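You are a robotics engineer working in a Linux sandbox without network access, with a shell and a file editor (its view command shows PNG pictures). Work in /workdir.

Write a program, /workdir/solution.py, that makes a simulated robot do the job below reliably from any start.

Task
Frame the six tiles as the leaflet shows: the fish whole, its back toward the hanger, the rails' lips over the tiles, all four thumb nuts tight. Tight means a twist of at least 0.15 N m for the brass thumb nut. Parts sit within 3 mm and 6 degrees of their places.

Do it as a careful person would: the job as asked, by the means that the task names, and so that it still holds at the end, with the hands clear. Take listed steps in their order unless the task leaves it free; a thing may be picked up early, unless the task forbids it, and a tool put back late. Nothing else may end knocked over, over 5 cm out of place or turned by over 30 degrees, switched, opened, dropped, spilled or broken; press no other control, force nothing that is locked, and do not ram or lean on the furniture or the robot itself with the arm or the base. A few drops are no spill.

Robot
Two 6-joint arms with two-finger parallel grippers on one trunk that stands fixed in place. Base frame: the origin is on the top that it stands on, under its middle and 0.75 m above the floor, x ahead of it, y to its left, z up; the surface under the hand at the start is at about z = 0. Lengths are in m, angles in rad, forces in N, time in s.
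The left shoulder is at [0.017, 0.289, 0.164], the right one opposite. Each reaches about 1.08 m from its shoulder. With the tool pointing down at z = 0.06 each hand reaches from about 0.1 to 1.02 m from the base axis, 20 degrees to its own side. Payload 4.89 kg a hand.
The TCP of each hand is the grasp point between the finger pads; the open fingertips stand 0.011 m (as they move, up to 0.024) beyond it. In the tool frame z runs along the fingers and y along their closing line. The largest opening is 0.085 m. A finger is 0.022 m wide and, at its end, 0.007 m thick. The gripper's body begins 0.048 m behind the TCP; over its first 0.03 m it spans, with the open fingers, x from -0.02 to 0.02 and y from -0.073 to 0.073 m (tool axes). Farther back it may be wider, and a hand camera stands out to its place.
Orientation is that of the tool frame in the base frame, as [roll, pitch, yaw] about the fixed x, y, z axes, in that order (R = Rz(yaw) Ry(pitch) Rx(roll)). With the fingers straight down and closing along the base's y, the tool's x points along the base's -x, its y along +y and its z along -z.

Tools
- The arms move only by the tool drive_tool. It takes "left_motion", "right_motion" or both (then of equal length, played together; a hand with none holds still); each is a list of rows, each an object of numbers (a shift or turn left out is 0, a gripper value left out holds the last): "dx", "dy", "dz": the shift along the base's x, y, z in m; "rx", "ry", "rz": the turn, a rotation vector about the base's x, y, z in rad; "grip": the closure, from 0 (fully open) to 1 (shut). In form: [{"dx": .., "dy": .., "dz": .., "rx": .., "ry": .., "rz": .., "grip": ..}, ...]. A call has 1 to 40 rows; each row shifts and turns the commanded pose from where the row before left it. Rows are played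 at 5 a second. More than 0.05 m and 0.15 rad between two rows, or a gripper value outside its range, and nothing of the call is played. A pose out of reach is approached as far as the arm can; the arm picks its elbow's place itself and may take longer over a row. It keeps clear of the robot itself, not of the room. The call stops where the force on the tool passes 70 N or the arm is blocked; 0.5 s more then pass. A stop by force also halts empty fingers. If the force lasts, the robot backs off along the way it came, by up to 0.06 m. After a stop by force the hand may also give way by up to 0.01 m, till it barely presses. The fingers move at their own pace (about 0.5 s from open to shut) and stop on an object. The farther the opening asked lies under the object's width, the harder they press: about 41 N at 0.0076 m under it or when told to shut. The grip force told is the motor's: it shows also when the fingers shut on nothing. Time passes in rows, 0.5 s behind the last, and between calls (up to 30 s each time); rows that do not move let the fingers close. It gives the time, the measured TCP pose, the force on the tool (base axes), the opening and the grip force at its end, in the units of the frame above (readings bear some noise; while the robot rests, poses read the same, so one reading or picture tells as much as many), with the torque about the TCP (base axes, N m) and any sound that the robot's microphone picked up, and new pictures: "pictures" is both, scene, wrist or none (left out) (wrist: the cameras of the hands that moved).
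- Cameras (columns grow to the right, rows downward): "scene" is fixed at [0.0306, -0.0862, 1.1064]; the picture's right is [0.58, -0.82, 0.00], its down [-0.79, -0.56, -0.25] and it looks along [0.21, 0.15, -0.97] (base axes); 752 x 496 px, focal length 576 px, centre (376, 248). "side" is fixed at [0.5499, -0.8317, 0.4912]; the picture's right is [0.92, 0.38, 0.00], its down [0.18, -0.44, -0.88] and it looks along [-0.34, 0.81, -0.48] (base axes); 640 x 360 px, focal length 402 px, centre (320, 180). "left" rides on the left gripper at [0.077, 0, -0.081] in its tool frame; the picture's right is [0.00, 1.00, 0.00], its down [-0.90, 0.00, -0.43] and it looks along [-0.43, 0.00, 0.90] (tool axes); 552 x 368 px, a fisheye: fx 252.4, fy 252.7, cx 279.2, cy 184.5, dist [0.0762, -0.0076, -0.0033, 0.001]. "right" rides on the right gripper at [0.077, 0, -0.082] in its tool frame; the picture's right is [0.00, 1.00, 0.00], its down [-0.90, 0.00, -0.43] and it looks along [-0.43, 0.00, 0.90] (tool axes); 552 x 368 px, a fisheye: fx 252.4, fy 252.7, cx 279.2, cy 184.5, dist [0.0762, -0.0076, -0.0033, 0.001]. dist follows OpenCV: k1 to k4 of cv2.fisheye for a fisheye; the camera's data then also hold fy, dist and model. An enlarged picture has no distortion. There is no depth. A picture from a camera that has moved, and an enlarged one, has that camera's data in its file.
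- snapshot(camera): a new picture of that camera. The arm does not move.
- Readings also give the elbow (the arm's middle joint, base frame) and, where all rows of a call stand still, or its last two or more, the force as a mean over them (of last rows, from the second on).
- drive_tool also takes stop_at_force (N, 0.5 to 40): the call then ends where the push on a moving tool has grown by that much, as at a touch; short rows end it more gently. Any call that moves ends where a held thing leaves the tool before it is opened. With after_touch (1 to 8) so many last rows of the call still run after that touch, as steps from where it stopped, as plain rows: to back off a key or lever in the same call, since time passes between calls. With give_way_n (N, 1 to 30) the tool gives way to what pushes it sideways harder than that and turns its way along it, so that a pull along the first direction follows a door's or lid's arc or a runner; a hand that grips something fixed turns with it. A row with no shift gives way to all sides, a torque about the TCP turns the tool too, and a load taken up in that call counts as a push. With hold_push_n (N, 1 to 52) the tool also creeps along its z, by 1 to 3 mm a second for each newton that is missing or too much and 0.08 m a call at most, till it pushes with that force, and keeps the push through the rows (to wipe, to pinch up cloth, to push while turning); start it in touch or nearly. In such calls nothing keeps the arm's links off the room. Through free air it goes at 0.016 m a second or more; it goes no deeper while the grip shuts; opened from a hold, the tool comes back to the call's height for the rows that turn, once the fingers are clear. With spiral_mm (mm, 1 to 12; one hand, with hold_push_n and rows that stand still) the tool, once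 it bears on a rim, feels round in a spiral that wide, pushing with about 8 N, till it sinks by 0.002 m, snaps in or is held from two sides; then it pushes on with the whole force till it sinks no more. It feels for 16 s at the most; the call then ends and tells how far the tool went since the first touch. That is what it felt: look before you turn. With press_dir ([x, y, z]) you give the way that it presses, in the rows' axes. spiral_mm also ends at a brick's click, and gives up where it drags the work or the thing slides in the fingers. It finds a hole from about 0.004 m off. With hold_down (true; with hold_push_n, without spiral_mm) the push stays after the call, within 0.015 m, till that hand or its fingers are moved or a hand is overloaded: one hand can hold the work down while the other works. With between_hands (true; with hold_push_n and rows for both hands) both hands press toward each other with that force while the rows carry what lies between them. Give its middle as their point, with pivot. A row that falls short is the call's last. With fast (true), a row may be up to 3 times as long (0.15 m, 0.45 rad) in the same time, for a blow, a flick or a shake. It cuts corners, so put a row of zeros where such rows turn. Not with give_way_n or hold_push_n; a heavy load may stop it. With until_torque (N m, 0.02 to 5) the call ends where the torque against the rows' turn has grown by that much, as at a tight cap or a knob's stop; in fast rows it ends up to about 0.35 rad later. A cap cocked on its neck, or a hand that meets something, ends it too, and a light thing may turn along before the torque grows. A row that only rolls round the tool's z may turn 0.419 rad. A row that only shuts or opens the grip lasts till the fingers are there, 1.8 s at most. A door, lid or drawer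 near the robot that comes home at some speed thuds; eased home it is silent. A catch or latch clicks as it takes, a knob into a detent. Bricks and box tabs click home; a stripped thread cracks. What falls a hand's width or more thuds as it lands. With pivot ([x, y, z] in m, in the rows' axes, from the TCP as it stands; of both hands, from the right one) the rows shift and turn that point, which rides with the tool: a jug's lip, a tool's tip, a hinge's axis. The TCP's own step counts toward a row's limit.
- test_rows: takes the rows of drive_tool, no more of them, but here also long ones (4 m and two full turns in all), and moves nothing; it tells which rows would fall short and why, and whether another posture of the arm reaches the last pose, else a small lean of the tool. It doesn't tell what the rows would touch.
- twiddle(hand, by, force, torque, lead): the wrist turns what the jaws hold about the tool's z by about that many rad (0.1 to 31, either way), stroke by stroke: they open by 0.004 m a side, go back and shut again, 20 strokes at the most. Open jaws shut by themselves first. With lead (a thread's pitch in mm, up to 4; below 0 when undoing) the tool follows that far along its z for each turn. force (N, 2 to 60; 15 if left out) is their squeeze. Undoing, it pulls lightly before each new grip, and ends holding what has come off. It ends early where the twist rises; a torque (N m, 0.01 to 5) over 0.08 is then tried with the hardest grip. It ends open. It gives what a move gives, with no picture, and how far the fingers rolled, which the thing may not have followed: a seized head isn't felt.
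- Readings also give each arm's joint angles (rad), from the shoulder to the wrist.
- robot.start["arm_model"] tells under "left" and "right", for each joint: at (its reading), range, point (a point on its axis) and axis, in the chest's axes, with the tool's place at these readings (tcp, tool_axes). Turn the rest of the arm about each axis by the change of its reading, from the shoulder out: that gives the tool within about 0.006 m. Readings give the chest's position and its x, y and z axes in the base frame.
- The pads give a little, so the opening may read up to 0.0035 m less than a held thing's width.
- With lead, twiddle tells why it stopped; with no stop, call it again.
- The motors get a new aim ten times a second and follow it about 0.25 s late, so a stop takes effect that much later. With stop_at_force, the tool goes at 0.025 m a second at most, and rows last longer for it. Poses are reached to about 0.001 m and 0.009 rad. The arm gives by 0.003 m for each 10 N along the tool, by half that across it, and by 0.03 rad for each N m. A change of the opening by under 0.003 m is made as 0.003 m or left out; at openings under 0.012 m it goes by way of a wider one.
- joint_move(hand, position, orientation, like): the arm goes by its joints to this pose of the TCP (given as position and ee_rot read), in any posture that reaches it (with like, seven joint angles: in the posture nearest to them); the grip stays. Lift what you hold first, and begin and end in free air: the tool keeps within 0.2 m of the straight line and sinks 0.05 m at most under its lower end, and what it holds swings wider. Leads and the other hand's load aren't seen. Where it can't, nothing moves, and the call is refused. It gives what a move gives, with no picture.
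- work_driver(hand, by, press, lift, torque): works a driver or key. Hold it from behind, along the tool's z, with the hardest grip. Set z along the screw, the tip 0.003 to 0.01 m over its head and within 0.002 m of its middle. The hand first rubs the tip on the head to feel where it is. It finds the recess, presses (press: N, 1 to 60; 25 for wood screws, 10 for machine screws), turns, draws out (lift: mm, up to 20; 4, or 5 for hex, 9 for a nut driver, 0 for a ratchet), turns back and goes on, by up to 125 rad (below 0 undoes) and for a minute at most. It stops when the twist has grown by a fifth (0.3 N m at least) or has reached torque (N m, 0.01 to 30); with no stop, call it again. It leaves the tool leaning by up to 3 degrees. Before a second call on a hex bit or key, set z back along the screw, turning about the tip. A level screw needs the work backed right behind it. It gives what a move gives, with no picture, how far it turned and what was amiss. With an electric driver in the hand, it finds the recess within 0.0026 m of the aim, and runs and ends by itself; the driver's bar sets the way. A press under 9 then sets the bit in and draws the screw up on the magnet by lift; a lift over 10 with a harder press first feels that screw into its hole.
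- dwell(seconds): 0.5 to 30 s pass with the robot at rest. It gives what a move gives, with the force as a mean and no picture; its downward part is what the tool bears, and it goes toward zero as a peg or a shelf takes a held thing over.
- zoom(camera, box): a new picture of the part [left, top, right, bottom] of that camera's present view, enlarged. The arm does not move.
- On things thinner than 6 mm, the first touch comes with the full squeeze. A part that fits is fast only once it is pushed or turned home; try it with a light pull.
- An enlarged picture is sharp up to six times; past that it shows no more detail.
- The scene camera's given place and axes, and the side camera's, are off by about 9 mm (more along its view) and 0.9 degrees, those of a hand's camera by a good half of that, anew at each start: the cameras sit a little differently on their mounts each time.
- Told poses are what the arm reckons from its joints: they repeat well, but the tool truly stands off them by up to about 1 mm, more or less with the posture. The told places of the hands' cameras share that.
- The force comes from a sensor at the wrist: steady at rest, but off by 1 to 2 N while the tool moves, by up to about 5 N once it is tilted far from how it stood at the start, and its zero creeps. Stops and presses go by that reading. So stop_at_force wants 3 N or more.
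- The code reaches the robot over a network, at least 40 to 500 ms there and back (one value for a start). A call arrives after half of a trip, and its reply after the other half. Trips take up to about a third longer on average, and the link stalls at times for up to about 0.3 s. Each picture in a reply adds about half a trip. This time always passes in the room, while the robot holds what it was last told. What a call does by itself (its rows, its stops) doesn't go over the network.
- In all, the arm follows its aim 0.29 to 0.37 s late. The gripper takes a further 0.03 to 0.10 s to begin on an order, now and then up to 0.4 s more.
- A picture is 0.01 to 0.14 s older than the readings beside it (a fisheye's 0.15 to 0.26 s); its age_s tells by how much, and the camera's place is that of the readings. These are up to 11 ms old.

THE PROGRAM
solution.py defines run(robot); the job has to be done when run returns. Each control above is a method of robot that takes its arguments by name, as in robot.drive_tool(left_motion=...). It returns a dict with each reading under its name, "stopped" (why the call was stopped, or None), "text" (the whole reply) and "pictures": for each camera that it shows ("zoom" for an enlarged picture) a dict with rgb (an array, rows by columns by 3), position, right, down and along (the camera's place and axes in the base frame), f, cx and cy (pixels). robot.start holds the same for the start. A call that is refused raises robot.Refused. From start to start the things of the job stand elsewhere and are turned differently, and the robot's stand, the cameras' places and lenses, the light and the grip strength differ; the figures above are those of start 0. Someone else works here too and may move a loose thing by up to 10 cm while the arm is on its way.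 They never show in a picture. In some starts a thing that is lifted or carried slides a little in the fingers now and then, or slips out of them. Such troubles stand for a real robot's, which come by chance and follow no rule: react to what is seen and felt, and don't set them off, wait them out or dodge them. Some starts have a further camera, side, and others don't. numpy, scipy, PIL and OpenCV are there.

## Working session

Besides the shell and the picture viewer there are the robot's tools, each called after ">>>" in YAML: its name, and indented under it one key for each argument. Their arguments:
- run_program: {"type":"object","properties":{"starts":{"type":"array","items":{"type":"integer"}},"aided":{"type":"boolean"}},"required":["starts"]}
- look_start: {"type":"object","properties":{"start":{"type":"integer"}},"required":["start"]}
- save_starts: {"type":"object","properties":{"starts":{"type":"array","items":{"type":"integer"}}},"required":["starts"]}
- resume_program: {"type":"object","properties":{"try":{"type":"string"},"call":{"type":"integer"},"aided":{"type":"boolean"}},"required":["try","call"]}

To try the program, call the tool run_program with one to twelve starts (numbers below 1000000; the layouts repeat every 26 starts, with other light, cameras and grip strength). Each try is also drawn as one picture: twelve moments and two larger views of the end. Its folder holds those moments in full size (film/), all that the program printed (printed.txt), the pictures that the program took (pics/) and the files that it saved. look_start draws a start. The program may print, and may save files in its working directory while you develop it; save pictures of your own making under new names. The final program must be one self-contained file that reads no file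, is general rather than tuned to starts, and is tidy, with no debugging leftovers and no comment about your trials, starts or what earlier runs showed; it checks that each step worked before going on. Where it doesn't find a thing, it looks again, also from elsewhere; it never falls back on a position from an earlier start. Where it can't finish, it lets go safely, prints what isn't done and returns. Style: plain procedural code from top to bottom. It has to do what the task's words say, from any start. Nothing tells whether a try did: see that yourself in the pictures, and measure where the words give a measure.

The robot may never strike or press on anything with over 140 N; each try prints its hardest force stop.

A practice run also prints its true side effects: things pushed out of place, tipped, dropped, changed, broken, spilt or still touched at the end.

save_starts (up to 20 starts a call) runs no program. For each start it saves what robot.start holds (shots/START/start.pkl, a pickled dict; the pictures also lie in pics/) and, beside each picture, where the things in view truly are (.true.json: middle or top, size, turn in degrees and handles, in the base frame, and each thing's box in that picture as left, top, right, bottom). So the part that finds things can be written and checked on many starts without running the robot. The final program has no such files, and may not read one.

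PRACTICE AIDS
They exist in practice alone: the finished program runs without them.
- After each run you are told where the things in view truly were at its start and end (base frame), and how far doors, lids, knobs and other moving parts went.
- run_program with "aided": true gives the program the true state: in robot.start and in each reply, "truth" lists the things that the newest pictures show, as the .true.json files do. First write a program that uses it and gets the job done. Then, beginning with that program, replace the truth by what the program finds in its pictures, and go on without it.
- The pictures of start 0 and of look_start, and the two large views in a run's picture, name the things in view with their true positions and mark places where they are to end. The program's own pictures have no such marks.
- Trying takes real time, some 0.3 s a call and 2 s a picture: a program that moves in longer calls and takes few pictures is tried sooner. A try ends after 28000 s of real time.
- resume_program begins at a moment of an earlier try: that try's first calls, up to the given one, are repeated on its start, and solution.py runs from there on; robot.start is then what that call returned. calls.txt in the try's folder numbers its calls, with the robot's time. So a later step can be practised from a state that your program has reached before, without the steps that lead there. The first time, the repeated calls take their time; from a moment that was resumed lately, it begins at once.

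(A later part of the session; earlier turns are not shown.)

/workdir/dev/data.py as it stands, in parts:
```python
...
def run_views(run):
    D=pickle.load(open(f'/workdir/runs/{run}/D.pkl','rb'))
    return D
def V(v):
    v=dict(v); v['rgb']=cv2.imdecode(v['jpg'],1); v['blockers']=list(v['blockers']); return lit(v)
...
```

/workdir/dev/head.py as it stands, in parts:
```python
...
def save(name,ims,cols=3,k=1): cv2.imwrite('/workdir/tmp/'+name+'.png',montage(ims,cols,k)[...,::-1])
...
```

```bash
cd /workdir; cat src/55_calibrate.py src/60_survey.py src/70_choose.py
```

```text
# ---------------------------------------------------------------- getting bearings

def board_points(margin):
    return outline_corners(SHAPES["board"], cell["board"], margin)


def area_round(pose, reach):
    return pose[:2, 3] + [[-reach], [reach]]


def scene_views():
    """The scene camera's views with the arms parked in one way after another, as each way hides other things."""
    for number in (2, 1, 0, 3, 4):
        for hand in HANDS + HANDS[:1]:
            park(hand, parking_spots(hand)[number])
        yield look("scene")


def overview():
    """The board and the leaflet as the scene camera sees them; None for one that it doesn't find."""
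    board = leaflet = None
    for view in scene_views():
        board = find_board(view, BENCH, 0.65) if board is None else board
        leaflet = find_leaflet(view) if leaflet is None else leaflet
        if board is not None and leaflet is not None:
            return levelled(fit_flat(view, "board", board)[0], 0), leaflet
    return board, leaflet


def viewing_spot(hand, number):
    """One of nine spots over the board, high and low and all round, if it leaves the arm ample room."""
    over = spot_at(*cell["board"][:2, 3], (0.19, 0.11)[number % 2])
    over[3] = polar_of(hand, over)[0] + np.radians(37.5) * (number - 4)
    side = (0.055, 0.055, -0.055, -0.055)[number % 4]
    offsets = [(-0.03, side), (0.02, side), (-0.03, -side), (0.02, -side), (0, 0), (0.05, 0)]
    spots = [spot_at(*moved(pose_of(over), [x, y, 0]), over[3]) for x, y in offsets]
    return next((spot for spot in spots if clearance(hand, spot, FULL_GAP) > 0.02), None)


def sight_board(view):
    """The board's pose in the frame of a camera that is not yet calibrated, or None."""
    pose = find_board(view, area_round(cell["board"], 0.25), 0.4)
    if pose is None:
        return None
    for reach in (8 * MM, 3 * MM):
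        pose, share = fit_pose([view], SHAPES["board"], pose, [0.01] * 3 + [0.02] * 3, reach, 0.03, WIDE_REACHES)
    return inv(view["pose"]) @ pose if share > 0.55 else None


def solve_mount(cameras, sightings):
    """The camera's correction and the board's x, y and yaw that agree best with these sightings."""
    corners = [(x, y, 0.02) for x, y in STUDS]

    def misses(x):
        gaps = [moved(camera @ small_move(x) @ sighting, corners) - moved(pose_at(x[6], x[7], 0, x[8]), corners)
                for camera, sighting in zip(cameras, sightings)]
        return np.concatenate([np.ravel(gaps), 0.1 * x[:6]])

    guess = cameras[-1] @ sightings[-1]
    return least_squares(misses, [0] * 6 + [*guess[:2, 3], yaw_of(guess)], loss="cauchy", f_scale=2 * MM).x


def calibrate_hand(hand):
    """Finds how the hand's camera sits on its mount, and where the board lies, from views all round."""
    views, cameras, sightings = [], [], []
    for number in range(9):
        spot = viewing_spot(hand, number)
        if spot is None or not travel(hand, spot, FULL_GAP):
            continue
        view = look(hand, board_points(0.025 if views else 0.06))
        sighting = sight_board(view)
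        if sighting is None:
            continue
        views.append(view)
        cameras.append(view["pose"] @ inv(cell["correction"][hand]))
        sightings.append(sighting)
        rough = solve_mount(cameras, sightings)
        cell["correction"][hand], cell["board"] = small_move(rough), pose_at(rough[6], rough[7], 0, rough[8])
    if len(views) < 5:
        return False
    for view, camera in zip(views, cameras):
        view["pose"] = camera @ cell["correction"][hand]

    def place(x, view):
        return view["pose"] @ inv(small_move(x)) @ inv(view["pose"]) @ cell["board"] @ pose_at(x[6], x[7], 0, x[8])

    x, share = fit_edges(views, SHAPES["board"], place, [0.005] * 3 + [0.01] * 6)
    cell["correction"][hand] = cell["correction"][hand] @ small_move(x)
    cell["board"] = cell["board"] @ pose_at(x[6], x[7], 0, x[8])
    note("calibrated", hand, len(views), share)
    return share > 0.55


def get_bearings():
    """Finds the board and the leaflet and calibrates the cameras on the board. Tells whether a hand can work."""
    for hand in HANDS:
        start = spot_of(hand)
        move(hand, np.array([min(start[0], DRAWN_BACK), *start[1:]]))
    for _ in range(3):
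        board, leaflet = overview()
        if board is None:
            continue
        cell["board"], cell["leaflet"] = board, None if leaflet is None else pose_at(-SCENE_ERROR) @ leaflet
        cell["hands"] += [hand for hand in HANDS if hand not in cell["hands"] and calibrate_hand(hand)]
        if len(cell["hands"]) == 2 and apart(cell["board"], board) < 2 * SCENE_ERROR:
            break
    if not cell["hands"] or board is None:
        return False
    shift, camera = cell["board"] @ inv(same_way_round(board)), cell["lens"]["scene"]["pose"]
    cell["correction"]["scene"] = inv(camera) @ shift @ camera
    cell["leaflet"] = None if leaflet is None else shift @ leaflet
    return True

# ---------------------------------------------------------------- keeping track of the loose parts
# A part is a dict of its kind, colour and pose, and the distance from which it was seen.

def footprint(kind, pose, margin=0.0):
    """Balls along a part that lies at this pose, as wide as it is and a margin wider."""
    (left, front, _), (right, back, _) = SHAPES[kind]["outline"]
    radius = (back - front) / 2
    ends = moved(pose, [(left + radius, front + radius, 0), (right - radius, front + radius, 0)])
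    return chain(*ends, radius + margin, 1 + int((right - left) / 0.02))


def lies_flat(part):
    return part["pose"][2, 3] == 0 and part["pose"][2, 2] == 1


def solids(parts):
    return [(part["pose"], SHAPES[part["kind"]]) for part in parts]


def find_parts(view):
    """The parts that a view shows lying on the bench."""
    plan = from_above(view, BENCH, 12 * MM)
    if plan is None:
        return []
    field, eye, found = edge_field(*plan[1:]), view["pose"][:3, 3], []
    for kind, (least_score, least_likeness) in CERTAINTY.items():
        for score, pose in best_matches(plan[0], field, outline_stencils(kind), 8, 0.02):
            taken = solids(found) + [(cell["board"], SHAPES["board"])]
            if score < least_score or from_things(footprint(kind, pose, -6 * MM), taken) < 0:
                continue
            if from_leaflet(chain(pose[:3, 3], eye, 0, 40)) < 0:
                continue
            likeness, colour, pose = read_part(view, kind, pose)
            if likeness > least_likeness:
                found.append({"kind": kind, "colour": colour, "pose": levelled(pose, 0),
                              "range": np.linalg.norm(pose[:3, 3] - eye)})
    return found


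def alike(a, b):
    return a["kind"] == b["kind"] and a["colour"] == b["colour"]


def forget(part):
    cell["parts"] = [known for known in cell["parts"] if known is not part]


def take_stock(view):
    """Brings the list of parts up to date with a view. Gives those of them that it shows."""
    shown = []
    for part in find_parts(view):
        same = next((known for known in cell["parts"] if alike(known, part) and apart(known["pose"], part["pose"]) < 0.015), part)
        if same["range"] > 0.7 * part["range"]:
            same.update(part)
        cell["parts"] = [known for known in cell["parts"] if not (part["colour"] and alike(known, part))
                         and from_things(footprint(part["kind"], part["pose"], -6 * MM), solids([known])) > 0] + [same]
        shown.append(same)
    return shown


def hand_views(near):
    """The hands' views of the bench from their lookouts, those nearest to a place first if one is given."""
    lookouts = [(hand, x, -INWARD[hand] * y, -INWARD[hand] * yaw) for group in (LOOKOUTS[:5], LOOKOUTS[5:])
                for hand in cell["hands"][::-1] for x, y, yaw in group]
    if near is not None:
        lookouts.sort(key=lambda lookout: apart(pose_at(*lookout[1:3]), near))
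    for hand, x, y, yaw in lookouts:
        spots = [spot for turn in (0, 0.4, -0.4, 0.8, -0.8) for spot in windings(hand, pose_at(x, y, LOOKOUT_HEIGHT, yaw + turn))
                 if clearance(hand, spot, FULL_GAP, travelling=True) > 0.02]
        if spots and travel(hand, spots[0], FULL_GAP):
            yield look(hand)


def search(found, near=None):
    """Looks over the bench, from one place after another, until found() says so. Tells whether it did."""
    for views in (hand_views(near), scene_views()):
        for view in views:
            take_stock(view)
            if found():
                return True
    return False


def kit_complete():
    return all(sum(part["kind"] == kind for part in cell["parts"]) >= count for kind, count in KIT.items())

# ---------------------------------------------------------------- choosing hand and grip
# A part and a slot are dicts of kind, colour and pose; a slot's pose is in the board's frame.

def slot_of(name, kind, pose, colour=None):
    return {"name": name, "kind": kind, "colour": colour, "pose": pose, "filled": False}


def leaflet_steps():
    """The slots in the leaflet's order, in groups whose order within is free."""
    tiles = [[slot_of(f"{colour} tile", "tile", pose_at(column * TILE_PITCH, row * TILE_PITCH / 2, BOARD_TOP), colour)]
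             for colour, (column, row) in TILE_PLACES.items()]
    x, y = STUDS[0]
    short = [slot_of(f"short rail at the {end}", "short rail", pose_at(side * x, 0, BOARD_TOP, side * np.pi / 2))
             for side, end in ((1, "tail"), (-1, "head"))]
    long = [slot_of(f"long rail at the {edge}", "long rail", pose_at(0, side * y, BOARD_TOP, (side > 0) * np.pi))
            for side, edge in ((1, "back"), (-1, "belly"))]
    nuts = [slot_of(f"thumb nut {number + 1}", "nut", pose_at(*stud, FRAME_TOP)) for number, stud in enumerate(STUDS)]
    return tiles + [short, long, nuts]


def fitted(but=None):
    """The parts that sit on the board, as (pose, shape) pairs."""
    return [(cell["board"] @ slot["pose"], SHAPES[slot["kind"]])
            for step in cell["steps"] for slot in step if slot["filled"] and slot is not but]


def assembly():
    """The board and the parts that sit on it as one shape."""
    whole = dict(SHAPES["board"])
    for pose, shape in fitted():
        pose = inv(cell["board"]) @ pose
        whole["lines"] = whole["lines"] + [moved(pose, line) for line in shape["lines"]]
        whole["boxes"] = whole["boxes"] + [np.sort(moved(pose, box), axis=0) for box in shape["boxes"]]
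        whole["rings"] = whole["rings"] + [(*moved(pose, ring[:3]), *ring[3:]) for ring in shape["rings"]]
        whole["posts"] = whole["posts"] + [post + [*pose[:2, 3], 0, pose[2, 3], pose[2, 3]] for post in shape["posts"]]
    return whole


def things(but=None):
    loose = [(part["pose"], SHAPES[part["kind"]]) for part in cell["parts"] if part is not but]
    return loose + [(cell["board"], SHAPES["board"])] + fitted(but)


def open_gap(kind):
    return GRIPS[kind][1] + GRIP_PLAY


def grips(kind):
    """The hand's upright poses on a part of this kind, with which it can be put in its slot."""
    side, width, tip, turns = GRIPS[kind]
    return [pose_at(0, side, tip + fingertip_drop(width), 2 * np.pi * turn / turns) for turn in range(turns)]


def leaning_grips(part):
    """The hand's poses on a part however it lies, at all leans, each as deep as there is room for the fingertips."""
    kind, others, found = part["kind"], things(but=part), []
    middle = moved(part["pose"], [0, GRIPS[kind][0], SHAPES[kind]["outline"][1, 2] - 5 * MM])
    for grip, lean in product(grips(kind), LEANS):
        x, y, z = (part["pose"] @ grip)[:3, 1]
        hand = pose_of(spot_at(*middle, np.arctan2(-x, y), 0, np.arcsin(z))) @ pose_of(spot_at(lean=lean))
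        for depth in np.linspace(5, -2 - 9 * abs(np.sin(lean)), 6) * MM if abs(z) < STEEPEST_GRIP else ():
            deep = hand @ pose_at(z=fingertip_drop(GRIPS[kind][1]) - depth)
            balls = hand_balls(spot_for(deep, 0)[None], GRIPS[kind][1] + GRIP_PLAY / 2)[0]
            if min((balls[:, 2] - balls[:, 3]).min(), from_things(balls, others)) > 2.4 * MM:
                found.append(inv(part["pose"]) @ deep)
                break
    return found


def ease(hand, kind, grip, spots, others):
    """How roomy it is to come down to these spots and grip or let go there: 1 if amply, below 0 if not at all.

    It counts for less each time that the hand has failed there.
    """
    gap, load = open_gap(kind), (SHAPES[kind], inv(grip))
    way = np.vstack([np.linspace(spot, aloft(spot, gap, load), 3) for spot in spots])
    arm = clearance(hand, way, gap, load)
    if arm <= 0:
        return -1.0
    gripper = hand_balls(way, gap)
    over_bench = (gripper[..., 2] - gripper[..., 3])[gripper[..., 3] > 0.01].min()
    failures = sum(failed == hand and np.abs((spot - spots[0]) * SPOT_SCALE).max() < 0.03 for failed, spot in cell["failures"])
    return min(1.0, arm / 0.015, from_things(gripper, others) / (5 * MM), over_bench / 0.012) * 0.5 ** failures


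def picks(part, ways):
    """The ways to take a part with one of these grips: (ease, hand, the grip's number, the grip, the spot)."""
    found = [(ease(hand, part["kind"], grip, [spot], things(but=part)), hand, number, grip, spot)
             for hand in cell["hands"] for number, grip in enumerate(ways) for spot in windings(hand, part["pose"] @ grip)]
    return [pick for pick in found if pick[0] > 0]


def stand_off(slot, grip):
    """Where a tile is set down, in its slot's frame: off the ribs, and off a neighbour that is in a finger's way."""
    if slot["kind"] != "tile":
        return np.eye(4)
    column, row = TILE_PLACES[slot["colour"]]
    laid = {TILE_PLACES[s["colour"]] for step in cell["steps"] for s in step if s["filled"] and s["kind"] == "tile"}
    across = int(abs(grip[1, 1]) > 0.5)
    out = np.array([column, row]) * OFF_THE_RIBS
    if laid & ({(column, -row)} if across else {(column - 1, row), (column + 1, row)}):
        out[across] *= STAND_OFF / OFF_THE_RIBS
        return pose_at(*out) if out[across] else None
    return pose_at(*out)


def puts(slot):
    """The ways to fill a slot: (ease, hand, the grip's number, the spot, the stroke a nut can be turned by, cost)."""
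    found, kind = [], slot["kind"]
    for hand, (number, grip) in product(cell["hands"], enumerate(grips(kind))):
        offset = stand_off(slot, grip)
        for spot in [] if offset is None else windings(hand, cell["board"] @ slot["pose"] @ offset @ grip):
            for stroke in STROKES if kind == "nut" else [0.0]:
                sweep = np.linspace(spot, spot - spot_at(yaw=stroke), 1 + int(stroke / 0.3))
                cost = 0.5 * np.linalg.norm(offset[:2, 3]) / STAND_OFF - 0.3 * stroke
                found.append((ease(hand, kind, grip, sweep, []), hand, number, spot, stroke, cost))
                if found[-1][0] >= 1:
                    break
    return [put for put in found if put[0] > 0]


def plans(parts, ways_in):
    """The ways to bring one of the parts straight to a slot, given as pairs of a slot and a put; best first."""
    found = []
    for part in filter(lies_flat, parts):
        for pick_ease, hand, number, grip, pick in picks(part, grips(part["kind"])):
            for slot, (put_ease, put_hand, put_number, put, stroke, cost) in ways_in:
                if hand != put_hand or (number != put_number and slot["kind"] != "nut"):
                    continue
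                effort = np.abs((put - pick) * SPOT_SCALE).sum() + np.abs((spot_of(hand) - pick) * SPOT_SCALE).sum()
                cost += 0.3 * effort + 4 * max(0, np.linalg.norm(pick[:2] - ARM_BASE[hand]) - 0.7)
                found.append({"part": part, "slot": slot, "hand": hand, "grip": grip, "pick": pick, "put": put,
                              "stroke": stroke, "ease": min(pick_ease, put_ease), "cost": cost})
    return sorted(found, key=lambda plan: plan["cost"] - 4 * plan["ease"])


def free_places(part):
    """Poses on the bench with ample room all round for this part, the nearest first."""
    places = [pose_at(x, y, 0, yaw_of(part["pose"]) + turn) for x in np.arange(0.14, 0.43, 0.03)
              for y in np.arange(-0.33, 0.34, 0.03) for turn in np.radians([0, 45, -45, 90, -90])]
    places.sort(key=lambda pose: apart(pose, part["pose"]) + 0.04 * abs(yaw_of(inv(pose) @ part["pose"])))
    for pose in places:
        balls = footprint(part["kind"], pose, 0.03)
        if from_things(balls, things(but=part)) > 0 and from_leaflet(balls) > 0.015:
            yield pose


def laying(kind, grip):
    """The hand's pose over a place for laying the part as nearly upright as it can, and the tilt that is left."""
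    lean = np.arctan2(-grip[2, 0], grip[2, 2])
    tilt = np.clip(lean, LEANS.min(), LEANS.max()) - lean
    hand = grip @ pose_of(spot_at(lean=tilt))
    return pose_at(z=-outline_corners(SHAPES[kind], hand @ inv(grip))[:, 2].min()) @ hand, abs(tilt)


def detours(parts, ways_in):
    """The ways to move a part that lies awkwardly to a free place, from which it can be taken upright; best first."""
    enough, found = 0.95 * max(put[0] for _, put in ways_in), []
    for part in parts:
        kind, ways_out = part["kind"], []
        for pick_ease, hand, _, grip, pick in picks(part, leaning_grips(part)):
            cost = 0.5 * np.abs(pick[4:]).sum() + 3 * laying(kind, grip)[1] - pick_ease
            ways_out.append({"part": part, "slot": None, "hand": hand, "grip": grip, "pick": pick, "ease": pick_ease, "cost": cost})
        places = list(islice((pose for pose in islice(free_places(part), 200 if ways_out else 0)
                              if any(plan["ease"] >= enough for plan in plans([dict(part, pose=pose)], ways_in))), 10))
        for plan in sorted(ways_out, key=lambda plan: plan["cost"])[:12] if places else ():
            spots = [spot for pose in places for spot in windings(plan["hand"], pose @ laying(kind, plan["grip"])[0])]
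            eases = [ease(plan["hand"], kind, plan["grip"], [spot], things(but=part)) for spot in spots]
            if max(eases, default=0) > 0.3:
                found.append(dict(plan, put=spots[np.argmax(np.array(eases) - [0.01 * abs(spot - plan["pick"])[3] for spot in spots])]))
    return sorted(found, key=lambda plan: plan["cost"])
```

```bash
cd /workdir; cat src/80_handle.py src/90_job.py; for f in build.sh data.py log.py rec.py resume.sh truth.py head.py; do echo "--- $f"; cat dev/$f; done
```

```text
# ---------------------------------------------------------------- taking and carrying

def holds(hand, kind):
    return abs(gap_of(hand) - GRIPS[kind][1]) < 4 * MM


def lift(hand, load=None):
    move(hand, aloft(spot_of(hand), gap_of(hand), load))


def lower(hand, z, force):
    """Goes down along the fingers till they meet something, to this height at the lowest. Gives the height reached."""
    move(hand, at_height(spot_of(hand), z), pace=0.004, stop_at_force=force)
    return spot_of(hand)[2]


def let_go(hand, kind):
    set_gap(hand, GRIPS[kind][1] + 5 * MM)
    lift(hand)


def differ(a, b, shift, turn):
    return apart(a, b) > shift or abs(yaw_of(inv(a) @ b)) > turn


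def confirm(hand, part):
    """Measures a part that lies flat from close by. Tells whether it lies as it was thought to."""
    kind, before = part["kind"], part["pose"]
    view = look(hand, outline_corners(SHAPES[kind], before, 0.025))
    likeness, colour, pose = read_part(view, kind, search_edges([view], SHAPES[kind], before, 8 * MM, 0.05) @ pose_at(0, GRIPS[kind][0]))
    note("confirm", kind, part["colour"], likeness, inv(before) @ pose)
    if likeness < CERTAINTY[kind][1] or colour != part["colour"]:
        forget(part)
        return False
    part["pose"] = pose_at(*pose[:2, 3], 0, yaw_of(before if kind == "nut" else pose))
    part["range"] = 0.0
    return not differ(before, part["pose"], 8 * MM, 0.15)


def close_on(hand, spot, gap):
    """Comes down to a spot with the fingers this far open, and shuts them if it gets there."""
    above = at_height(spot, spot[2] + 0.02)
    move(hand, above, gap=gap)
    settle(hand, above)
    if lower(hand, spot[2], 5) < spot[2] + 2.5 * MM:
        set_gap(hand, 0)
    note("close on", hand, (spot_of(hand) - spot) * 1000, gap_of(hand), cell["reading"][hand + "_finger_force"])


def grasp(hand, part, grip):
    """Grips a part, which then counts as loose no more, and tells whether the hand holds it."""
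    kind, spot = part["kind"], spot_for(part["pose"] @ grip, spot_of(hand)[3])
    forget(part)
    close_on(hand, spot, open_gap(kind))
    if holds(hand, kind):
        return True
    cell["failures"].append((hand, spot))
    set_gap(hand, open_gap(kind))
    lift(hand)
    return False


def measure_load(hand, load):
    """The load as it now sits in the fingers, or None if it isn't found there."""
    shape, held = load
    view = look(hand, outline_corners(shape, hand_pose(hand) @ held, 0.008))
    spreads = [3 * MM, MM, 2 * MM, 0.01, 0.06, 0.015]
    x, share = max((fit_edges([view], shape, lambda x, view: view["hand"] @ small_move(x) @ held, spreads, reaches)
                    for reaches in (REACHES, WIDE_REACHES)), key=lambda fit: fit[1])
    note("load", small_move(x), share)
    return (shape, small_move(x) @ held) if share > 0.45 else None


def match_board(view, guess):
    """The pose near the guess at which the board, with all that sits on it, matches the view best; and how well."""
    return max((fit_pose([view], assembly(), guess, BOARD_SPREADS, reach, turn, REACHES[:2])
                for reach, turn in ((4 * MM, 0.02), (14 * MM, 0.06))), key=lambda fit: fit[1])


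def spot_board(view):
    """The like for a board that may lie anywhere in the view."""
    guess = find_board(view, area_round(cell["board"], 0.25), 0.3)
    return (None, 0.0) if guess is None else match_board(view, guess)


def locate_board(hand, load=None):
    """Measures the board anew from where the hand is. Gives the view, or None if it doesn't show the board."""
    view = look(hand, board_points(0.008), load)
    pose, share = match_board(view, cell["board"])
    if share < 0.7:
        whole = look(hand, None, load)
        elsewhere, better = spot_board(whole)
        note("board doubtful", share, better)
        if better > max(share, match_board(whole, pose)[1]) + 0.05:
            view, pose, share = whole, elsewhere, better
    if share < 0.4:
        return None
    before, cell["board"] = cell["board"], pose
    bare = dict(view, blockers=view["blockers"] + fitted())
    fine, fine_share = fit_pose([bare], SHAPES["board"], pose, BOARD_SPREADS, reaches=REACHES[1:])
    view["board"] = fine if fine_share > 0.6 else pose
    note("board", inv(before) @ view["board"], share, fine_share, (inv(pose) @ fine)[:3, 3] * 1000)
    cell["board"] = levelled(view["board"], 0)
    return view


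def set_down(hand, kind, load, spot):
    """Lays the load on the bench at this spot of the hand. Gives the pose in which it was laid there."""
    if travel(hand, aloft(spot, open_gap(kind), load), open_gap(kind), load):
        move(hand, at_height(spot, spot[2] + 0.015))
    lower(hand, spot[2] - 6 * MM, 4)
    pose = hand_pose(hand) @ load[1]
    let_go(hand, kind)
    return pose


def tow_board():
    """Draws the board by a bare stud toward the middle of the bench, the way on which least lies about."""
    middle = cell["board"][:2, 3]
    way = complex(*HANDIEST_PLACE - middle)
    shifts = [way * min(1, TOW / abs(way)) * np.exp(1j * turn) for turn in (0, 0.4, -0.4, 0.8, -0.8)]
    ends = [pose_at(shift.real, shift.imag) @ cell["board"] for shift in shifts]
    balls = np.vstack([footprint(part["kind"], part["pose"]) for part in cell["parts"]])
    end = max(ends, key=lambda pose: min(from_things(balls, [(pose, SHAPES["board"])]), 0.01))
    shift = spot_at(*end[:2, 3] - middle)
    studs = [cell["board"] @ slot["pose"] for slot in cell["steps"][-1] if not slot["filled"]]
    for stud in sorted(studs, key=lambda stud: -stud[:2, 3] @ shift[:2]):
        for hand, turn in product(cell["hands"], np.arange(4) * np.pi / 2):
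            for spot in windings(hand, pose_at(*stud[:2, 3], FRAME_TOP + 2 * MM + fingertip_drop(0), np.angle(way) + turn)):
                if clearance(hand, [spot, spot + shift], 0.025) > 0.015 and travel(hand, aloft(spot, 0.025), 0.025, later=[spot]):
                    before = cell["board"]
                    if locate_board(hand) is None or differ(before, cell["board"], 5 * MM, 0.05):
                        return
                    close_on(hand, spot + spot_at(*(cell["board"] @ inv(before) @ stud - stud)[:2, 3]), 0.025)
                    if abs(gap_of(hand) - 5 * MM) < 3 * MM:
                        move(hand, spot_of(hand) + shift, pace=0.005, stop_at_force=20)
                        cell["board"] = end
                    set_gap(hand, 0.025)
                    move(hand, at_height(spot_of(hand), 0.15), gap=FULL_GAP)
                    locate_board(hand)
                    note("towed", inv(before) @ cell["board"])
                    return


# ---------------------------------------------------------------- fitting a part

def line_up(hand, kind, load, target):
    """Measures load and board and brings the load over its target. Gives the hand's spot for it to sit there."""
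    before, load = cell["board"], measure_load(hand, load)
    view = load and locate_board(hand, load)
    if view is None or differ(before, cell["board"], 0.015, 0.15):
        return None
    place = view["board"] @ target
    if kind == "nut":
        close = look(hand, outline_corners(SHAPES["stud"], place, 0.008), load)
        stud, share = fit_pose([close], SHAPES["stud"], place, [MM, MM, 1e-5, 1e-4, 1e-4, 1e-4], 1.5 * MM)
        note("stud fit", inv(hand_pose(hand)) @ stud @ inv(place) @ hand_pose(hand), share)
        place = stud if share > 0.6 else place
    goal = spot_for(levelled(place, target[2, 3]) @ inv(levelled(load[1], load[1][2, 3])), spot_of(hand)[3])
    settle(hand, goal + spot_at(z=HOVER[kind]))
    return goal


def seat_tile(hand, goal, offset):
    """Sets a tile down and, with a light push on it, rubs it in between the ribs and up to those that it is near."""
    left = lower(hand, goal[2] - 3 * MM, 4) - goal[2]
    if left > 4 * MM:
        note("caught", left * 1000)
        return False
    rubs = [] if abs(offset[0]) > 0.5 * MM else [(2 * MM, 0), (0, 0), (-4 * MM, 0), (0, 0), (2 * MM, 0)]
    inward = -np.sign(offset.round(3)) * (OFF_THE_RIBS + RIB_PLAY) * (np.abs(offset) < STAND_OFF / 2)
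    play(hand, [row_of(cell["board"][:3, :2] @ rub, [0, 0, 0]) for rub in [(0, 0), *rubs, inward]], hold_push_n=4)
    note("down", left * 1000, (spot_of(hand) - goal)[2] * 1000, cell["board"][:3, :2].T @ (spot_of(hand) - goal)[:3] * 1000, cell["reading"][hand + "_ft_force"])
    return True


def seat_rail(hand, goal, outward):
    """Slips a rail over its studs and draws it outward against them, where the laps of all four have room."""
    if lower(hand, goal[2] + 11.5 * MM, 4) > goal[2] + 13 * MM:
        note("on studs", (spot_of(hand) - goal) * 1000)
        return False
    move(hand, spot_of(hand) + spot_at(*1.5 * MM * outward))
    left = lower(hand, goal[2] - 3 * MM, 10) - goal[2]
    note("down", left * 1000, cell["reading"][hand + "_ft_force"])
    return left < 1.5 * MM


def seat_nut(hand, goal):
    """Feels a nut on to its stud: it is on when it sinks deeper than it does at a touch beside its hole."""
    def touch(x, y):
        above = goal + spot_at(*pose_of(goal)[:3, :3] @ [x, y, 12 * MM])
        move(hand, at_height(spot_of(hand), above[2]))
        settle(hand, above)
        z = lower(hand, goal[2] + 2 * MM, 3)
        note("touch", x * 1000, y * 1000, (z - goal[2]) * 1000)
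        return z

    on_tip = touch(0, 4 * MM)
    return any(on_tip - touch(*1.4 * dither) > 1.5 * MM for dither in DITHERS)


def bring_down(hand, slot, load, target):
    """Lowers the load into its place, measuring anew and aiming a little aside when it catches. Tells whether it sits."""
    kind = slot["kind"]
    if line_up(hand, kind, load, target) is None:
        return False
    for dither in np.zeros((2, 2)) if kind == "nut" else [(0, 0), *0.8 * DITHERS]:
        goal = line_up(hand, kind, load, target @ pose_at(*dither))
        if goal is None or not holds(hand, kind):
            return False
        if (seat_nut(hand, goal) if kind == "nut" else seat_tile(hand, goal, (target - slot["pose"])[:2, 3]) if kind == "tile"
                else seat_rail(hand, goal, -(cell["board"] @ target)[:3, 1])):
            return True
        move(hand, at_height(spot_of(hand), goal[2] + HOVER[kind]))
    return False


def twist(hand, angle, pace, torque):
    """Turns the gripped nut clockwise. Gives how far it went and whether the torque ended it."""
    start, count = spot_of(hand)[3], int(np.ceil(angle / pace))
    stopped = play(hand, [{"rz": -angle / count}] * count, until_torque=torque)
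    return start - spot_of(hand)[3], "torque grew" in (stopped or "")


def grip_anew(hand, start, z, gap):
    """Lets go of the nut, turns back to the stroke's start and grips again at this height."""
    back = on_grid(np.array([*start[:2], z, *start[3:]]) - spot_of(hand))
    count = max(1, int(np.ceil(abs(back[3]) / 0.4)))
    play(hand, [{"grip": closure(0.031)}] + [{"rz": back[3] / count}] * count
         + [row_of([*back[:2] * (np.abs(back[:2]) > 1.5 * MM), min(0.0, back[2])], [0, 0, 0]), {"grip": closure(gap)}])


def run_down(hand, stroke):
    """Runs a nut down its stud in quick strokes with a light grip. Tells whether it came to bear."""
    start, total = spot_of(hand), 0.0
    play(hand, [{"dz": -MM}])
    for _ in range(int(LONGEST_RUN / stroke) + 1):
        turned, bears = twist(hand, stroke, 0.4, 0.15)
        total += turned
        grip_anew(hand, start, start[2] - total / (2 * np.pi) * THREAD_PITCH, 0 if bears else 0.021)
        if bears or not holds(hand, "nut"):
            break
    note("run down", total, bears, (spot_of(hand) - start) * 1000)
    return bears


def tighten(hand, stroke):
    """Turns a nut slowly with the hardest grip. Tells whether it withstood the torque twice running."""
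    start, firm = spot_of(hand), 0
    for torque in TORQUES:
        turned, withstood = twist(hand, min(stroke, 0.6), 0.087, torque)
        note("tighten", torque, turned, withstood, cell["reading"][hand + "_moment"])
        firm = firm + 1 if withstood else 0
        if firm == 2:
            return True
        grip_anew(hand, start, start[2], 0)
    return False


def measure_slot(hand, slot, offset=np.eye(4)):
    """The pose of the part in a slot, in the slot's frame, or None if no such part lies there."""
    view = locate_board(hand)
    if view is None:
        return None
    view["blockers"] += fitted(but=slot)
    home = view["board"] @ slot["pose"]
    turn = 1e-4 if slot["kind"] == "nut" else 0.03
    pose, share = fit_pose([view], SHAPES[slot["kind"]], home @ offset, [2 * MM, 2 * MM, 2 * MM, 0.03, 0.03, turn], 3 * MM, turn)
    note("slot", slot["name"], inv(home) @ pose, share)
    return inv(home) @ pose if share > 0.4 else None


def nudge(hand, slot, outward, proud):
    """Pushes a tile that stands proud of its place by that much inward, with the shut fingers."""
    start = spot_of(hand)
    way = (cell["board"][:3, :2] @ outward)
    reach = np.abs(way @ pose_of(start)[:3, :2]) @ SHUT_FINGERS
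    edge = moved(cell["board"] @ slot["pose"], [*24 * MM * outward, 3 * MM + fingertip_drop(0)]) + reach * way
    square = yaw_of(cell["board"]) + np.round((start[3] - yaw_of(cell["board"])) / (np.pi / 2)) * np.pi / 2
    end = spot_at(*edge - RIB_PLAY * way, square)
    behind = end + spot_at(*way * (proud + 5 * MM))
    move(hand, at_height(behind, end[2] + 0.025), gap=0)
    settle(hand, at_height(behind, end[2] + 0.025))
    if lower(hand, end[2], 4) < end[2] + 2 * MM:
        move(hand, end, pace=0.003, stop_at_force=8)
        note("nudge", outward, proud * 1000, (spot_of(hand) - end)[:3] @ way * 1000)
        move(hand, behind)
    lift(hand)
    move(hand, start, gap=open_gap("tile"))


def true_up(hand, slot, offset):
    """Pushes a laid tile in from its free sides till it leaves room for the rails. Gives its pose in the slot."""
    column, row = TILE_PLACES[slot["colour"]]
    sides = [np.array(side, float) for side in ((0, row), (column, 0)) if any(side)]
    offset = measure_slot(hand, slot, offset)
    for _ in range(4):
        if offset is None:
            break
        corners = outline_corners(SHAPES["tile"], offset)[:, :2]
        proud, outward = max((((corners @ side).max() - 24 * MM, side) for side in sides), key=lambda pair: pair[0])
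        if proud < 1.1 * MM:
            break
        nudge(hand, slot, outward, proud)
        offset = measure_slot(hand, slot, pose_at(*offset[:2, 3] * (1 - np.abs(outward))))
    return offset


def fit_part(plan, load):
    """Puts the held part in its slot and lets go. Gives its pose in the slot, or None while the hand still has it."""
    hand, slot, kind = plan["hand"], plan["slot"], plan["slot"]["kind"]
    target = inv(cell["board"]) @ pose_of(plan["put"]) @ inv(plan["grip"])
    if not bring_down(hand, slot, load, target):
        return None
    if kind == "nut":
        slot["tight"] = run_down(hand, plan["stroke"]) and tighten(hand, plan["stroke"])
    let_go(hand, kind)
    slot["filled"] = True
    return true_up(hand, slot, inv(slot["pose"]) @ target) if kind == "tile" else measure_slot(hand, slot)

# ---------------------------------------------------------------- the job

def choices(parts, slots):
    """The plans to try for filling one of the slots, best first."""
    ways_in = [(slot, put) for slot in slots for put in puts(slot)]
    if not ways_in:
        return []
    direct = plans(parts, ways_in)
    if direct and direct[0]["ease"] >= 0.6 * max(put[0] for _, put in ways_in):
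        return direct
    return [plan for plan in detours(parts, ways_in) if not direct or plan["ease"] > direct[0]["ease"]] + direct


def work_on(slots):
    """Makes one attempt to bring a part to one of these slots."""
    def candidates():
        return [part for part in cell["parts"] if alike(part, slots[0])]

    if len(candidates()) < len(slots):
        search(lambda: len(candidates()) >= len(slots), cell["last seen"])
    kind = slots[0]["kind"]
    gap = open_gap(kind)
    for plan in choices(candidates(), slots)[:8]:
        hand, part, load = plan["hand"], plan["part"], (SHAPES[kind], inv(plan["grip"]))
        over_put = aloft(plan["put"], gap, load)
        note("plan", plan["slot"]["name"] if plan["slot"] else "detour", hand, plan["pick"], plan["put"], plan["ease"], plan.get("stroke"))
        if travel(hand, aloft(plan["pick"], gap, load), gap, later=[plan["pick"], over_put, plan["put"]]):
            break
        cell["failures"].append((hand, plan["pick"]))
    else:
        return
    cell["last seen"] = part["pose"]
    if not confirm(hand, part) or not grasp(hand, part, plan["grip"]):
        return
    lift(hand, load)
    if plan["slot"] is not None and holds(hand, kind) and travel(hand, over_put, gap, load, [plan["put"]]):
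        fit_part(plan, load)
    if holds(hand, kind) and not (plan["slot"] or {}).get("filled"):
        if plan["slot"]:
            cell["failures"].append((hand, plan["put"]))
        part["pose"] = levelled(set_down(hand, kind, load, plan["pick" if plan["slot"] else "put"]), 0)
        cell["parts"].append(part)
    elif not (plan["slot"] or {}).get("filled"):
        note("DROPPED", kind, spot_of(hand))
        cell["last seen"] = hand_pose(hand)


def cramped():
    """Whether the board lies so that the hands have little room at a slot that is still to fill."""
    return any(all(put[0] < 0.5 for put in puts(slot)) for step in cell["steps"] for slot in step if not slot["filled"])


def assemble():
    if cramped():
        tow_board()
    for step in cell["steps"]:
        for _ in range(len(step) * 2 + 6):
            slots = [slot for slot in step if not slot["filled"]]
            if slots:
                work_on(slots)
        if not all(slot["filled"] for slot in step):
            return


def run(robot):
    begin(robot)
    if get_bearings():
        search(kit_complete)
        assemble()
    for hand in HANDS:
        park(hand, parking_spots(hand)[0])
    undone = [slot["name"] for step in cell["steps"] for slot in step if not slot["filled"]]
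    print("Not done: " + ", ".join(undone) if undone else "The frame is finished.")
--- build.sh
#!/bin/bash
# usage: build.sh [extra files...]
cd /workdir; (for f in src/*.py "$@"; do cat $f; echo; done) | python3 -c "
import sys,re
t=sys.stdin.read()
t=re.sub(r'\n+(# -{20,})',r'\n\n\n\1',t).rstrip()+'\n'
open('solution.py','w').write(t)"
python3 -m py_compile solution.py
--- data.py
exec(open('/workdir/dev/head.py').read())
FILES=[f for f in sorted(glob.glob('/workdir/runs/010_start*/D.pkl')+glob.glob('/workdir/runs/016_start*/D.pkl')) if '010_start4' not in f]
def load(f):
    D=pickle.load(open(f,'rb'))
    return D
def lit(v):
    v['log']=np.log(v['rgb'].astype(np.float32)+25); return v
def name(f): return f.split('/')[-2]
def run_views(run):
    D=pickle.load(open(f'/workdir/runs/{run}/D.pkl','rb'))
    return D
def V(v):
    v=dict(v); v['rgb']=cv2.imdecode(v['jpg'],1); v['blockers']=list(v['blockers']); return lit(v)
def state(v):
    cell['steps']=leaflet_steps(); cell['board']=v['board']
    for st in cell['steps']:
        for s in st: s['filled']=s['name'] in v['filled']
--- log.py
import pickle,time
D=[]; LOG=open('log.txt','w')
def fmt(a):
    if isinstance(a,np.ndarray) and a.shape==(4,4): return str(np.round(a[:3,3]*1000,1).tolist()+np.round(np.degrees(Rotation.from_matrix(a[:3,:3]).as_rotvec()),1).tolist())
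    if isinstance(a,np.ndarray): return str(np.round(a,3).tolist())
    if isinstance(a,float): return '%.3g'%a
    return str(a)
def note(*a): print('%4.0f'%cell['reading']['clock'],*map(fmt,a),file=LOG,flush=True)
--- rec.py
_look=look
def look(camera,points=None,load=None):
    v=_look(camera,points,load)
    import inspect
    D.append({**{k:x for k,x in v.items() if k not in('log','rgb','blockers')},'blockers':list(v['blockers']),'jpg':cv2.imencode('.png',v['rgb'])[1],'camera':camera,'t':cell['reading']['clock'],'by':[f.function for f in inspect.stack(0)[1:4]],'board':cell['board'],'filled':[s['name'] for st in cell['steps'] for s in st if s['filled']],'truth':TRUTH[0]})
    return v
TRUTH=[None]
_call=call
def call(name,**a):
    r=_call(name,**a)
    if 'truth' in r: TRUTH[0]=r['truth']
    s=r.get('stopped')
    if s and 'grew by' not in s and 'as much as was asked' not in s: note('STOP',s[:150])
    if 'sound' in r.get('text','').lower(): note('SOUND',[x for x in r['text'].split('\n') if 'sound' in x.lower()])
    return r
_run=run
def run(robot):
    try: _run(robot)
    except SystemExit: print('gave up')
    finally: pickle.dump(D,open('D.pkl','wb'))

_search=search
def search(found,near=None):
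    if near is None: return _search(found,near)
    n=[0]
    def f():
        n[0]+=1
        if n[0]>3 and not found(): raise StopIteration
        return found()
    try: return _search(f,near)
    except (StopIteration,RuntimeError): 
        note('GIVE UP'); raise SystemExit

NCALL=[0]
_call2=call
def call(name,**a):
    NCALL[0]+=1
    return _call2(name,**a)
def dump_state():
    S={k:v for k,v in cell.items() if k not in('robot','reading')}
    S['lens']={k:{**{a:b for a,b in v.items() if a not in('log','rgb')},'size':v['rgb'].shape} for k,v in cell['lens'].items()}
    pickle.dump(S,open('state_%d.pkl'%NCALL[0],'wb'))
_work_on=work_on
def work_on(slots):
    dump_state(); note('STATE',NCALL[0])
    return _work_on(slots)
--- resume.sh
#!/bin/bash
# usage: resume.sh run call [extra files]   builds a solution that goes on from a dumped state
cd /workdir; python3 - "$1" "$2" <<'P' > tmp/state.py
import sys,base64,zlib
b=base64.b64encode(zlib.compress(open(f'runs/{sys.argv[1]}/state_{sys.argv[2]}.pkl','rb').read())).decode()
print(f'''
def begin(robot):
    import base64,zlib
    cell.clear(); cell.update(pickle.loads(zlib.decompress(base64.b64decode("{b}"))))
    for v in cell['lens'].values(): v['rgb']=np.zeros(v['size'],np.uint8)
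    cell.update(robot=robot,reading=robot.start); NCALL[0]={sys.argv[2]}
    if 'left_position' not in robot.start: call('dwell',seconds=.5)
def get_bearings(): return True
def kit_complete(): return True
_search3=search
def search(found,near=None): return True if found is kit_complete else _search3(found,near)
''')
P
shift; shift; dev/build.sh dev/truth.py dev/log.py dev/rec.py tmp/state.py "$@"
--- truth.py
def truth_list(T):
    out=[]
    for t in T:
        p=pose_at(t['centre'][0],t['centre'][1],0,np.radians(t['yaw'])); n=t['name']
        if 'backboard' in n: out.append(dict(kind='board',colour=None,pose=p@pose_at(0,-.011)))
        elif 'tile picture leaflet' in n: out.append(dict(kind='leaflet',colour=None,pose=p@pose_at(0,-.0965)))
        elif 'picture tile' in n: out.append(dict(kind='tile',colour=n.split()[0],pose=p))
        elif 'frame rail' in n: out.append(dict(kind=n.split()[0]+' rail',colour=None,pose=p@pose_at(0,-.002)))
        elif 'thumb nut' in n: out.append(dict(kind='nut',colour=None,pose=p))
    return out
--- head.py
import glob,pickle,sys
for f in sorted(glob.glob('/workdir/src/*.py')): exec(compile(open(f).read(),f,'exec'))
sys.path.insert(0,'/workdir/dev')
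from tile import tile as montage
def ortho(view,pose,z,x0,x1,y0,y1,res):
    xs=np.arange(x0,x1,res)+res/2; ys=np.arange(y1,y0,-res)-res/2
    X,Y=np.meshgrid(xs,ys); P=np.stack([X,Y,0*X+z],-1)
    return sample(view['rgb'],project(view,moved(pose,P)))
def overlay(view,shape,pose,k=1,img=None,col=(255,0,0)):
    im=cv2.resize(view['rgb'],None,fx=k,fy=k,interpolation=cv2.INTER_CUBIC) if img is None else img
    p,d,r=edge_samples(view,shape,pose)
    for u in project(view,moved(pose,p)): cv2.circle(im,tuple(int(a) for a in np.round(((u+.5)*k-.5)*16)),10,col,-1,cv2.LINE_AA,4)
    return im
def save(name,ims,cols=3,k=1): cv2.imwrite('/workdir/tmp/'+name+'.png',montage(ims,cols,k)[...,::-1])
import json,time
exec(open('/workdir/dev/truth.py').read())
def layout(n):
    T=[]
    for f in glob.glob(f'/workdir/shots/{n}/pics/*.true.json'):
        for t in truth_list(json.load(open(f))['things']):
            if not any(t['kind']==u['kind'] and apart(t['pose'],u['pose'])<.003 for u in T): T.append(t)
    if not any(t['kind']=='leaflet' for t in T): T.append(dict(kind='leaflet',colour=None,pose=pose_at(.49,.03,0,-np.pi/2),guess=1))
    return T
def fake_start(n):
    class R: start=pickle.load(open(f'/workdir/shots/{n}/start.pkl','rb'))
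    begin(R); return R
```

```bash
cd /workdir; ls runs | tail -20; grep -n "long rail" runs/022_start5/log.txt; awk '/plan long rail/{f=1} /plan thumb nut/{f=0} f' runs/022_start5/log.txt | cut -c1-170
```

```text
016_start16
016_start18
016_start20
016_start4
016_start5
017_start15
017_start16
017_start8
018_start17
019_start10
019_start17
020_start1
020_start20
020_start21
020_start3
020_start4
020_start5
021_start4
022_start5
022_start7
112: 482 plan long rail at the belly left [0.463, 0.315, 0.033, 1.575, -0.0, 0.0] [0.224, -0.049, 0.047, 1.706, -0.0, 0.0] 1 0
113: 488 confirm long rail None 0.683 [-0.8, 0.5, 0.4, -0.0, -0.0, -0.2]
138: 566 plan long rail at the back left [0.462, 0.315, 0.033, 1.578, -0.0, 0.0] [0.341, -0.034, 0.047, -1.44, -0.0, 0.0] 1 0
139: 569 confirm long rail None 0.693 [0.4, 1.1, 0.5, -0.0, 0.0, 0.1]
149: 600 slot long rail at the back [0.8, -0.0, -0.2, -0.2, -0.2, 0.2] 0.877
151: 600 plan long rail at the belly right [0.405, -0.396, 0.033, -0.293, -0.0, 0.0] [0.225, -0.049, 0.047, 1.704, -0.0, 0.0] 1 0
152: 612 confirm long rail None 0.675 [-0.6, -0.1, -0.3, 0.0, -0.1, 0.3]
170: 650 slot long rail at the belly [-0.2, -0.8, 0.3, -0.0, -0.0, 0.0] 0.801
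 482 plan long rail at the belly left [0.463, 0.315, 0.033, 1.575, -0.0, 0.0] [0.224, -0.049, 0.047, 1.706, -0.0, 0.0] 1 0
 488 confirm long rail None 0.683 [-0.8, 0.5, 0.4, -0.0, -0.0, -0.2]
 496 close on left [-0.238, 0.329, -0.394, -0.794, 5.0, 0.593] 0.026 30.2
 501 load [1.3, -0.3, -0.4, -0.0, -0.2, 0.1] 0.842
 501 board doubtful 0.641 0.475
 501 board [0.2, -0.4, 0.5, 0.0, -0.2, -0.4] 0.641 0.904 [-0.386, -0.038, 0.047]
 507 load [1.0, -0.3, -0.2, -0.0, -0.7, -0.0] 0.784
 507 board [0.2, -0.5, 0.5, 0.2, -0.1, 0.0] 0.758 0.878 [-0.377, 0.008, 0.07]
 512 on studs [-0.157, 0.357, 14.231, 1.38, 7.0, 3.593]
 514 load [0.7, -0.3, -0.1, -0.0, -1.1, -0.0] 0.849
 514 board [-0.1, -0.0, 0.6, 0.2, -0.1, -0.0] 0.705 0.908 [-0.373, 0.068, 0.015]
 520 on studs [-0.15, -0.358, 15.44, 1.373, -7.0, 3.593]
 522 load [1.3, -0.3, -0.2, -0.0, -0.0, 0.1] 0.89
 522 board [-0.0, -0.1, 0.6, 0.2, -0.1, 0.0] 0.714 0.848 [-0.369, 0.029, 0.054]
 525 on studs [-0.488, -0.481, 14.94, 2.788, -4.0, 3.593]
 527 load [1.4, -0.3, -0.1, -0.0, 0.1, 0.0] 0.882
 527 board [0.1, 0.1, 0.5, 0.2, -0.1, 0.0] 0.719 0.878 [-0.337, 0.053, 0.026]
 535 down 3.23 [0.4, 0.0, 1.8]
 537 load [2.0, -0.4, 0.5, -0.0, 1.9, -0.0] 0.814
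 537 board [-0.0, -0.2, 0.5, 0.3, -0.1, 0.1] 0.704 0.873 [-0.394, 0.041, 0.07]
 546 down 3.74 [-0.6, 0.1, 1.6]
 548 load [1.7, -0.3, 0.5, -0.0, 1.4, -0.0] 0.774
 548 board doubtful 0.696 0.598
 548 board [0.0, 0.1, 0.5, 0.3, -0.1, 0.0] 0.696 0.903 [-0.395, 0.092, 0.047]
 556 down 3.68 [0.3, 0.9, 1.1]
 566 STATE 407
 566 plan long rail at the back left [0.462, 0.315, 0.033, 1.578, -0.0, 0.0] [0.341, -0.034, 0.047, -1.44, -0.0, 0.0] 1 0
 569 confirm long rail None 0.693 [0.4, 1.1, 0.5, -0.0, 0.0, 0.1]
 576 close on left [0.252, 0.554, 0.006, -2.321, 5.0, 0.593] 0.026 30.7
 585 load [1.2, -0.3, -0.8, -0.0, -0.1, 0.2] 0.789
 585 board doubtful 0.658 0.575
 585 board [0.1, 0.3, -0.7, 0.3, 0.2, 0.0] 0.658 0.909 [-0.095, 0.033, -0.018]
 590 load [1.1, -0.3, -0.5, -0.0, -0.4, 0.1] 0.848
 590 board doubtful 0.642 0.631
 590 board [-0.2, -0.0, -0.5, 0.3, 0.2, 0.0] 0.642 0.928 [-0.152, 0.009, -0.059]
 596 down -0.675 [-0.8, -0.1, 1.3]
 600 board [0.2, 1.7, 0.8, -0.1, 0.1, 0.1] 0.762 0.709 [0.886, 0.066, 0.104]
 600 slot long rail at the back [0.8, -0.0, -0.2, -0.2, -0.2, 0.2] 0.877
 600 STATE 436
 600 plan long rail at the belly right [0.405, -0.396, 0.033, -0.293, -0.0, 0.0] [0.225, -0.049, 0.047, 1.704, -0.0, 0.0] 1 0
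 612 confirm long rail None 0.675 [-0.6, -0.1, -0.3, 0.0, -0.1, 0.3]
 617 close on right [-0.107, -0.159, -0.594, -3.163, 3.0, 1.593] 0.026 31
 623 load [1.6, 0.0, -0.3, 0.0, 1.0, 0.3] 0.926
 623 board doubtful 0.678 0.7
 623 board [-1.0, -2.1, -0.2, -0.1, -0.2, 0.2] 0.678 0.942 [-0.582, -0.451, -0.046]
 627 load [1.1, -0.0, -0.2, -0.0, 0.4, 0.1] 0.925
 627 board doubtful 0.668 0.67
 627 board [0.1, -0.2, 0.0, -0.1, -0.3, 0.0] 0.668 0.747 [-0.431, -0.256, -0.068]
 631 on studs [0.276, 0.081, 13.72, 1.497, 4.0, -5.593]
 633 load [1.2, -0.0, -0.1, -0.0, 0.4, 0.1] 0.871
 633 board doubtful 0.633 0.679
 633 board [0.2, 0.1, -0.2, -0.0, -0.3, 0.1] 0.633 0.807 [-0.505, -0.225, -0.084]
 636 on studs [0.272, 0.557, 13.57, -1.161, 2.0, -6.593]
 639 load [1.3, -0.0, -0.3, -0.0, 0.6, 0.1] 0.881
 639 board doubtful 0.649 0.664
 639 board [-0.2, 0.2, -0.2, -0.1, -0.4, -0.1] 0.649 0.707 [-0.502, -0.265, -0.098]
 646 down -0.252 [0.3, 0.6, 1.5]
 650 board [-0.0, -0.2, -0.3, -0.2, -0.3, -0.0] 0.731 0.816 [-0.433, 0.169, -0.87]
 650 slot long rail at the belly [-0.2, -0.8, 0.3, -0.0, -0.0, 0.0] 0.801
 650 STATE 476
```

```bash
cd /workdir; cat tmp/v9.py; ls runs/022_start5 | head -40; sed -n 1,15p runs/022_start5/calls.txt | cut -c1-200
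```

```text
exec(open('/workdir/dev/data.py').read())
ims=[]
for run,t0,t1 in (('022_start7',712,745),('022_start7',793,806),('022_start5',505,530),('022_start5',588,592),('022_start5',465,476)):
    D=run_views(run)
    for i,v in enumerate(D):
        if t0<v['t']<t1 and v['by'][0]=='measure_load':
            a=V(v); b=V(D[i+1]); state(D[i+1]); H,(LP,shape)=a['hand'],b['blockers'][1]
            pose,sh=match_board(b,cell['board']); bare=dict(b,blockers=b['blockers']+fitted()); fine,_=fit_pose([bare],SHAPES['board'],pose,BOARD_SPREADS,reaches=REACHES[1:])
            holes=[moved(LP,r[:3]) for r in shape['rings']]; holes.sort(key=lambda h:moved(inv(H),h)[0])
            studs=[moved(fine,[x,y,.0371]) for x,y in STUDS]
            near=[min(studs,key=lambda s:np.linalg.norm(s-h)) for h in holes]
            print(run,round(v['t']),[((moved(inv(H),s)-moved(inv(H),h))*1000).round(1).tolist() for s,h in zip(near,holes)])
            k=6; im=cv2.resize(a['rgb'],None,fx=k,fy=k,interpolation=cv2.INTER_CUBIC)
            ang=np.arange(24)*np.pi/12; C=np.stack([np.cos(ang),np.sin(ang),0*ang],1)
            for P,col in ((holes[0]+C*.0036,(255,0,0)),(near[0]+C*.0019,(0,255,0))):
                for u in project(a,P): cv2.circle(im,tuple(np.round((u+.5)*k-.5).astype(int).tolist()),1,col,-1)
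            u=np.round((project(a,holes[0])+.5)*k).astype(int); im=im[max(u[1]-125,0):u[1]+125,u[0]-125:u[0]+125].copy(); cv2.putText(im,str(round(v['t'])),(3,15),0,.5,(255,255,255)); ims.append(im)
save('a',ims,5)
D.pkl
calls.txt
film
film.png
log.txt
pics
printed.txt
solution.py
state_103.pkl
state_141.pkl
state_164.pkl
state_189.pkl
state_229.pkl
state_265.pkl
state_292.pkl
state_332.pkl
state_407.pkl
state_436.pkl
state_476.pkl
state_543.pkl
state_613.pkl
state_629.pkl
state_705.pkl
state_718.pkl
state_79.pkl
1 1.6 s drive_tool
2 3.8 s drive_tool
3 6.7 s drive_tool
4 8.5 s drive_tool
5 9.7 s dwell
6 9.9 s snapshot
7 18.6 s drive_tool
8 19.7 s dwell
9 20.0 s zoom
10 22.5 s drive_tool
11 23.7 s dwell
12 23.9 s zoom
13 26.3 s drive_tool
14 27.5 s dwell
15 27.7 s zoom
```

```bash
cd /workdir; cat > tmp/n1.py <<'E'
exec(open('/workdir/dev/data.py').read())
D=run_views('022_start5')
print([t for t in D[20]['truth']][:3])
ims=[]
for v in D:
    if v['by'][0] in('confirm','measure_load') and v['t']>650 and len(ims)<6:
        ims.append(V(v)['rgb'])
ims+= [V(v)['rgb'] for v in D if v['by'][0]=='locate_board' and v['t']>650][:2]+[V(v)['rgb'] for v in D if v['by'][0]=='locate_board' and 200<v['t']][:1]
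print([i.shape for i in ims])
save('a',[cv2.resize(i,(int(i.shape[1]*330/i.shape[0]),330)) for i in ims],3)
E
OMP_NUM_THREADS=1 python3 tmp/n1.py
```

```text
[{'name': 'picture backboard', 'centre': [0.294, -0.039, 0.019], 'size': [0.196, 0.167, 0.037], 'yaw': -83.0, 'tilt': 0, 'foot_top_z': [0.0, 0.037]}, {'name': 'blue picture tile', 'centre': [0.445, 0.045, 0.005], 'size': [0.048, 0.048, 0.01], 'yaw': 172.0, 'tilt': 0, 'foot_top_z': [0.0, 0.01]}, {'name': 'pink picture tile', 'centre': [0.179, 0.125, 0.005], 'size': [0.048, 0.048, 0.01], 'yaw': -108.0, 'tilt': 0, 'foot_top_z': [0.0, 0.01]}]
[(552, 552, 3), (552, 552, 3), (552, 552, 3), (552, 552, 3), (552, 552, 3), (552, 552, 3), (552, 552, 3), (552, 552, 3), (552, 552, 3)]
```

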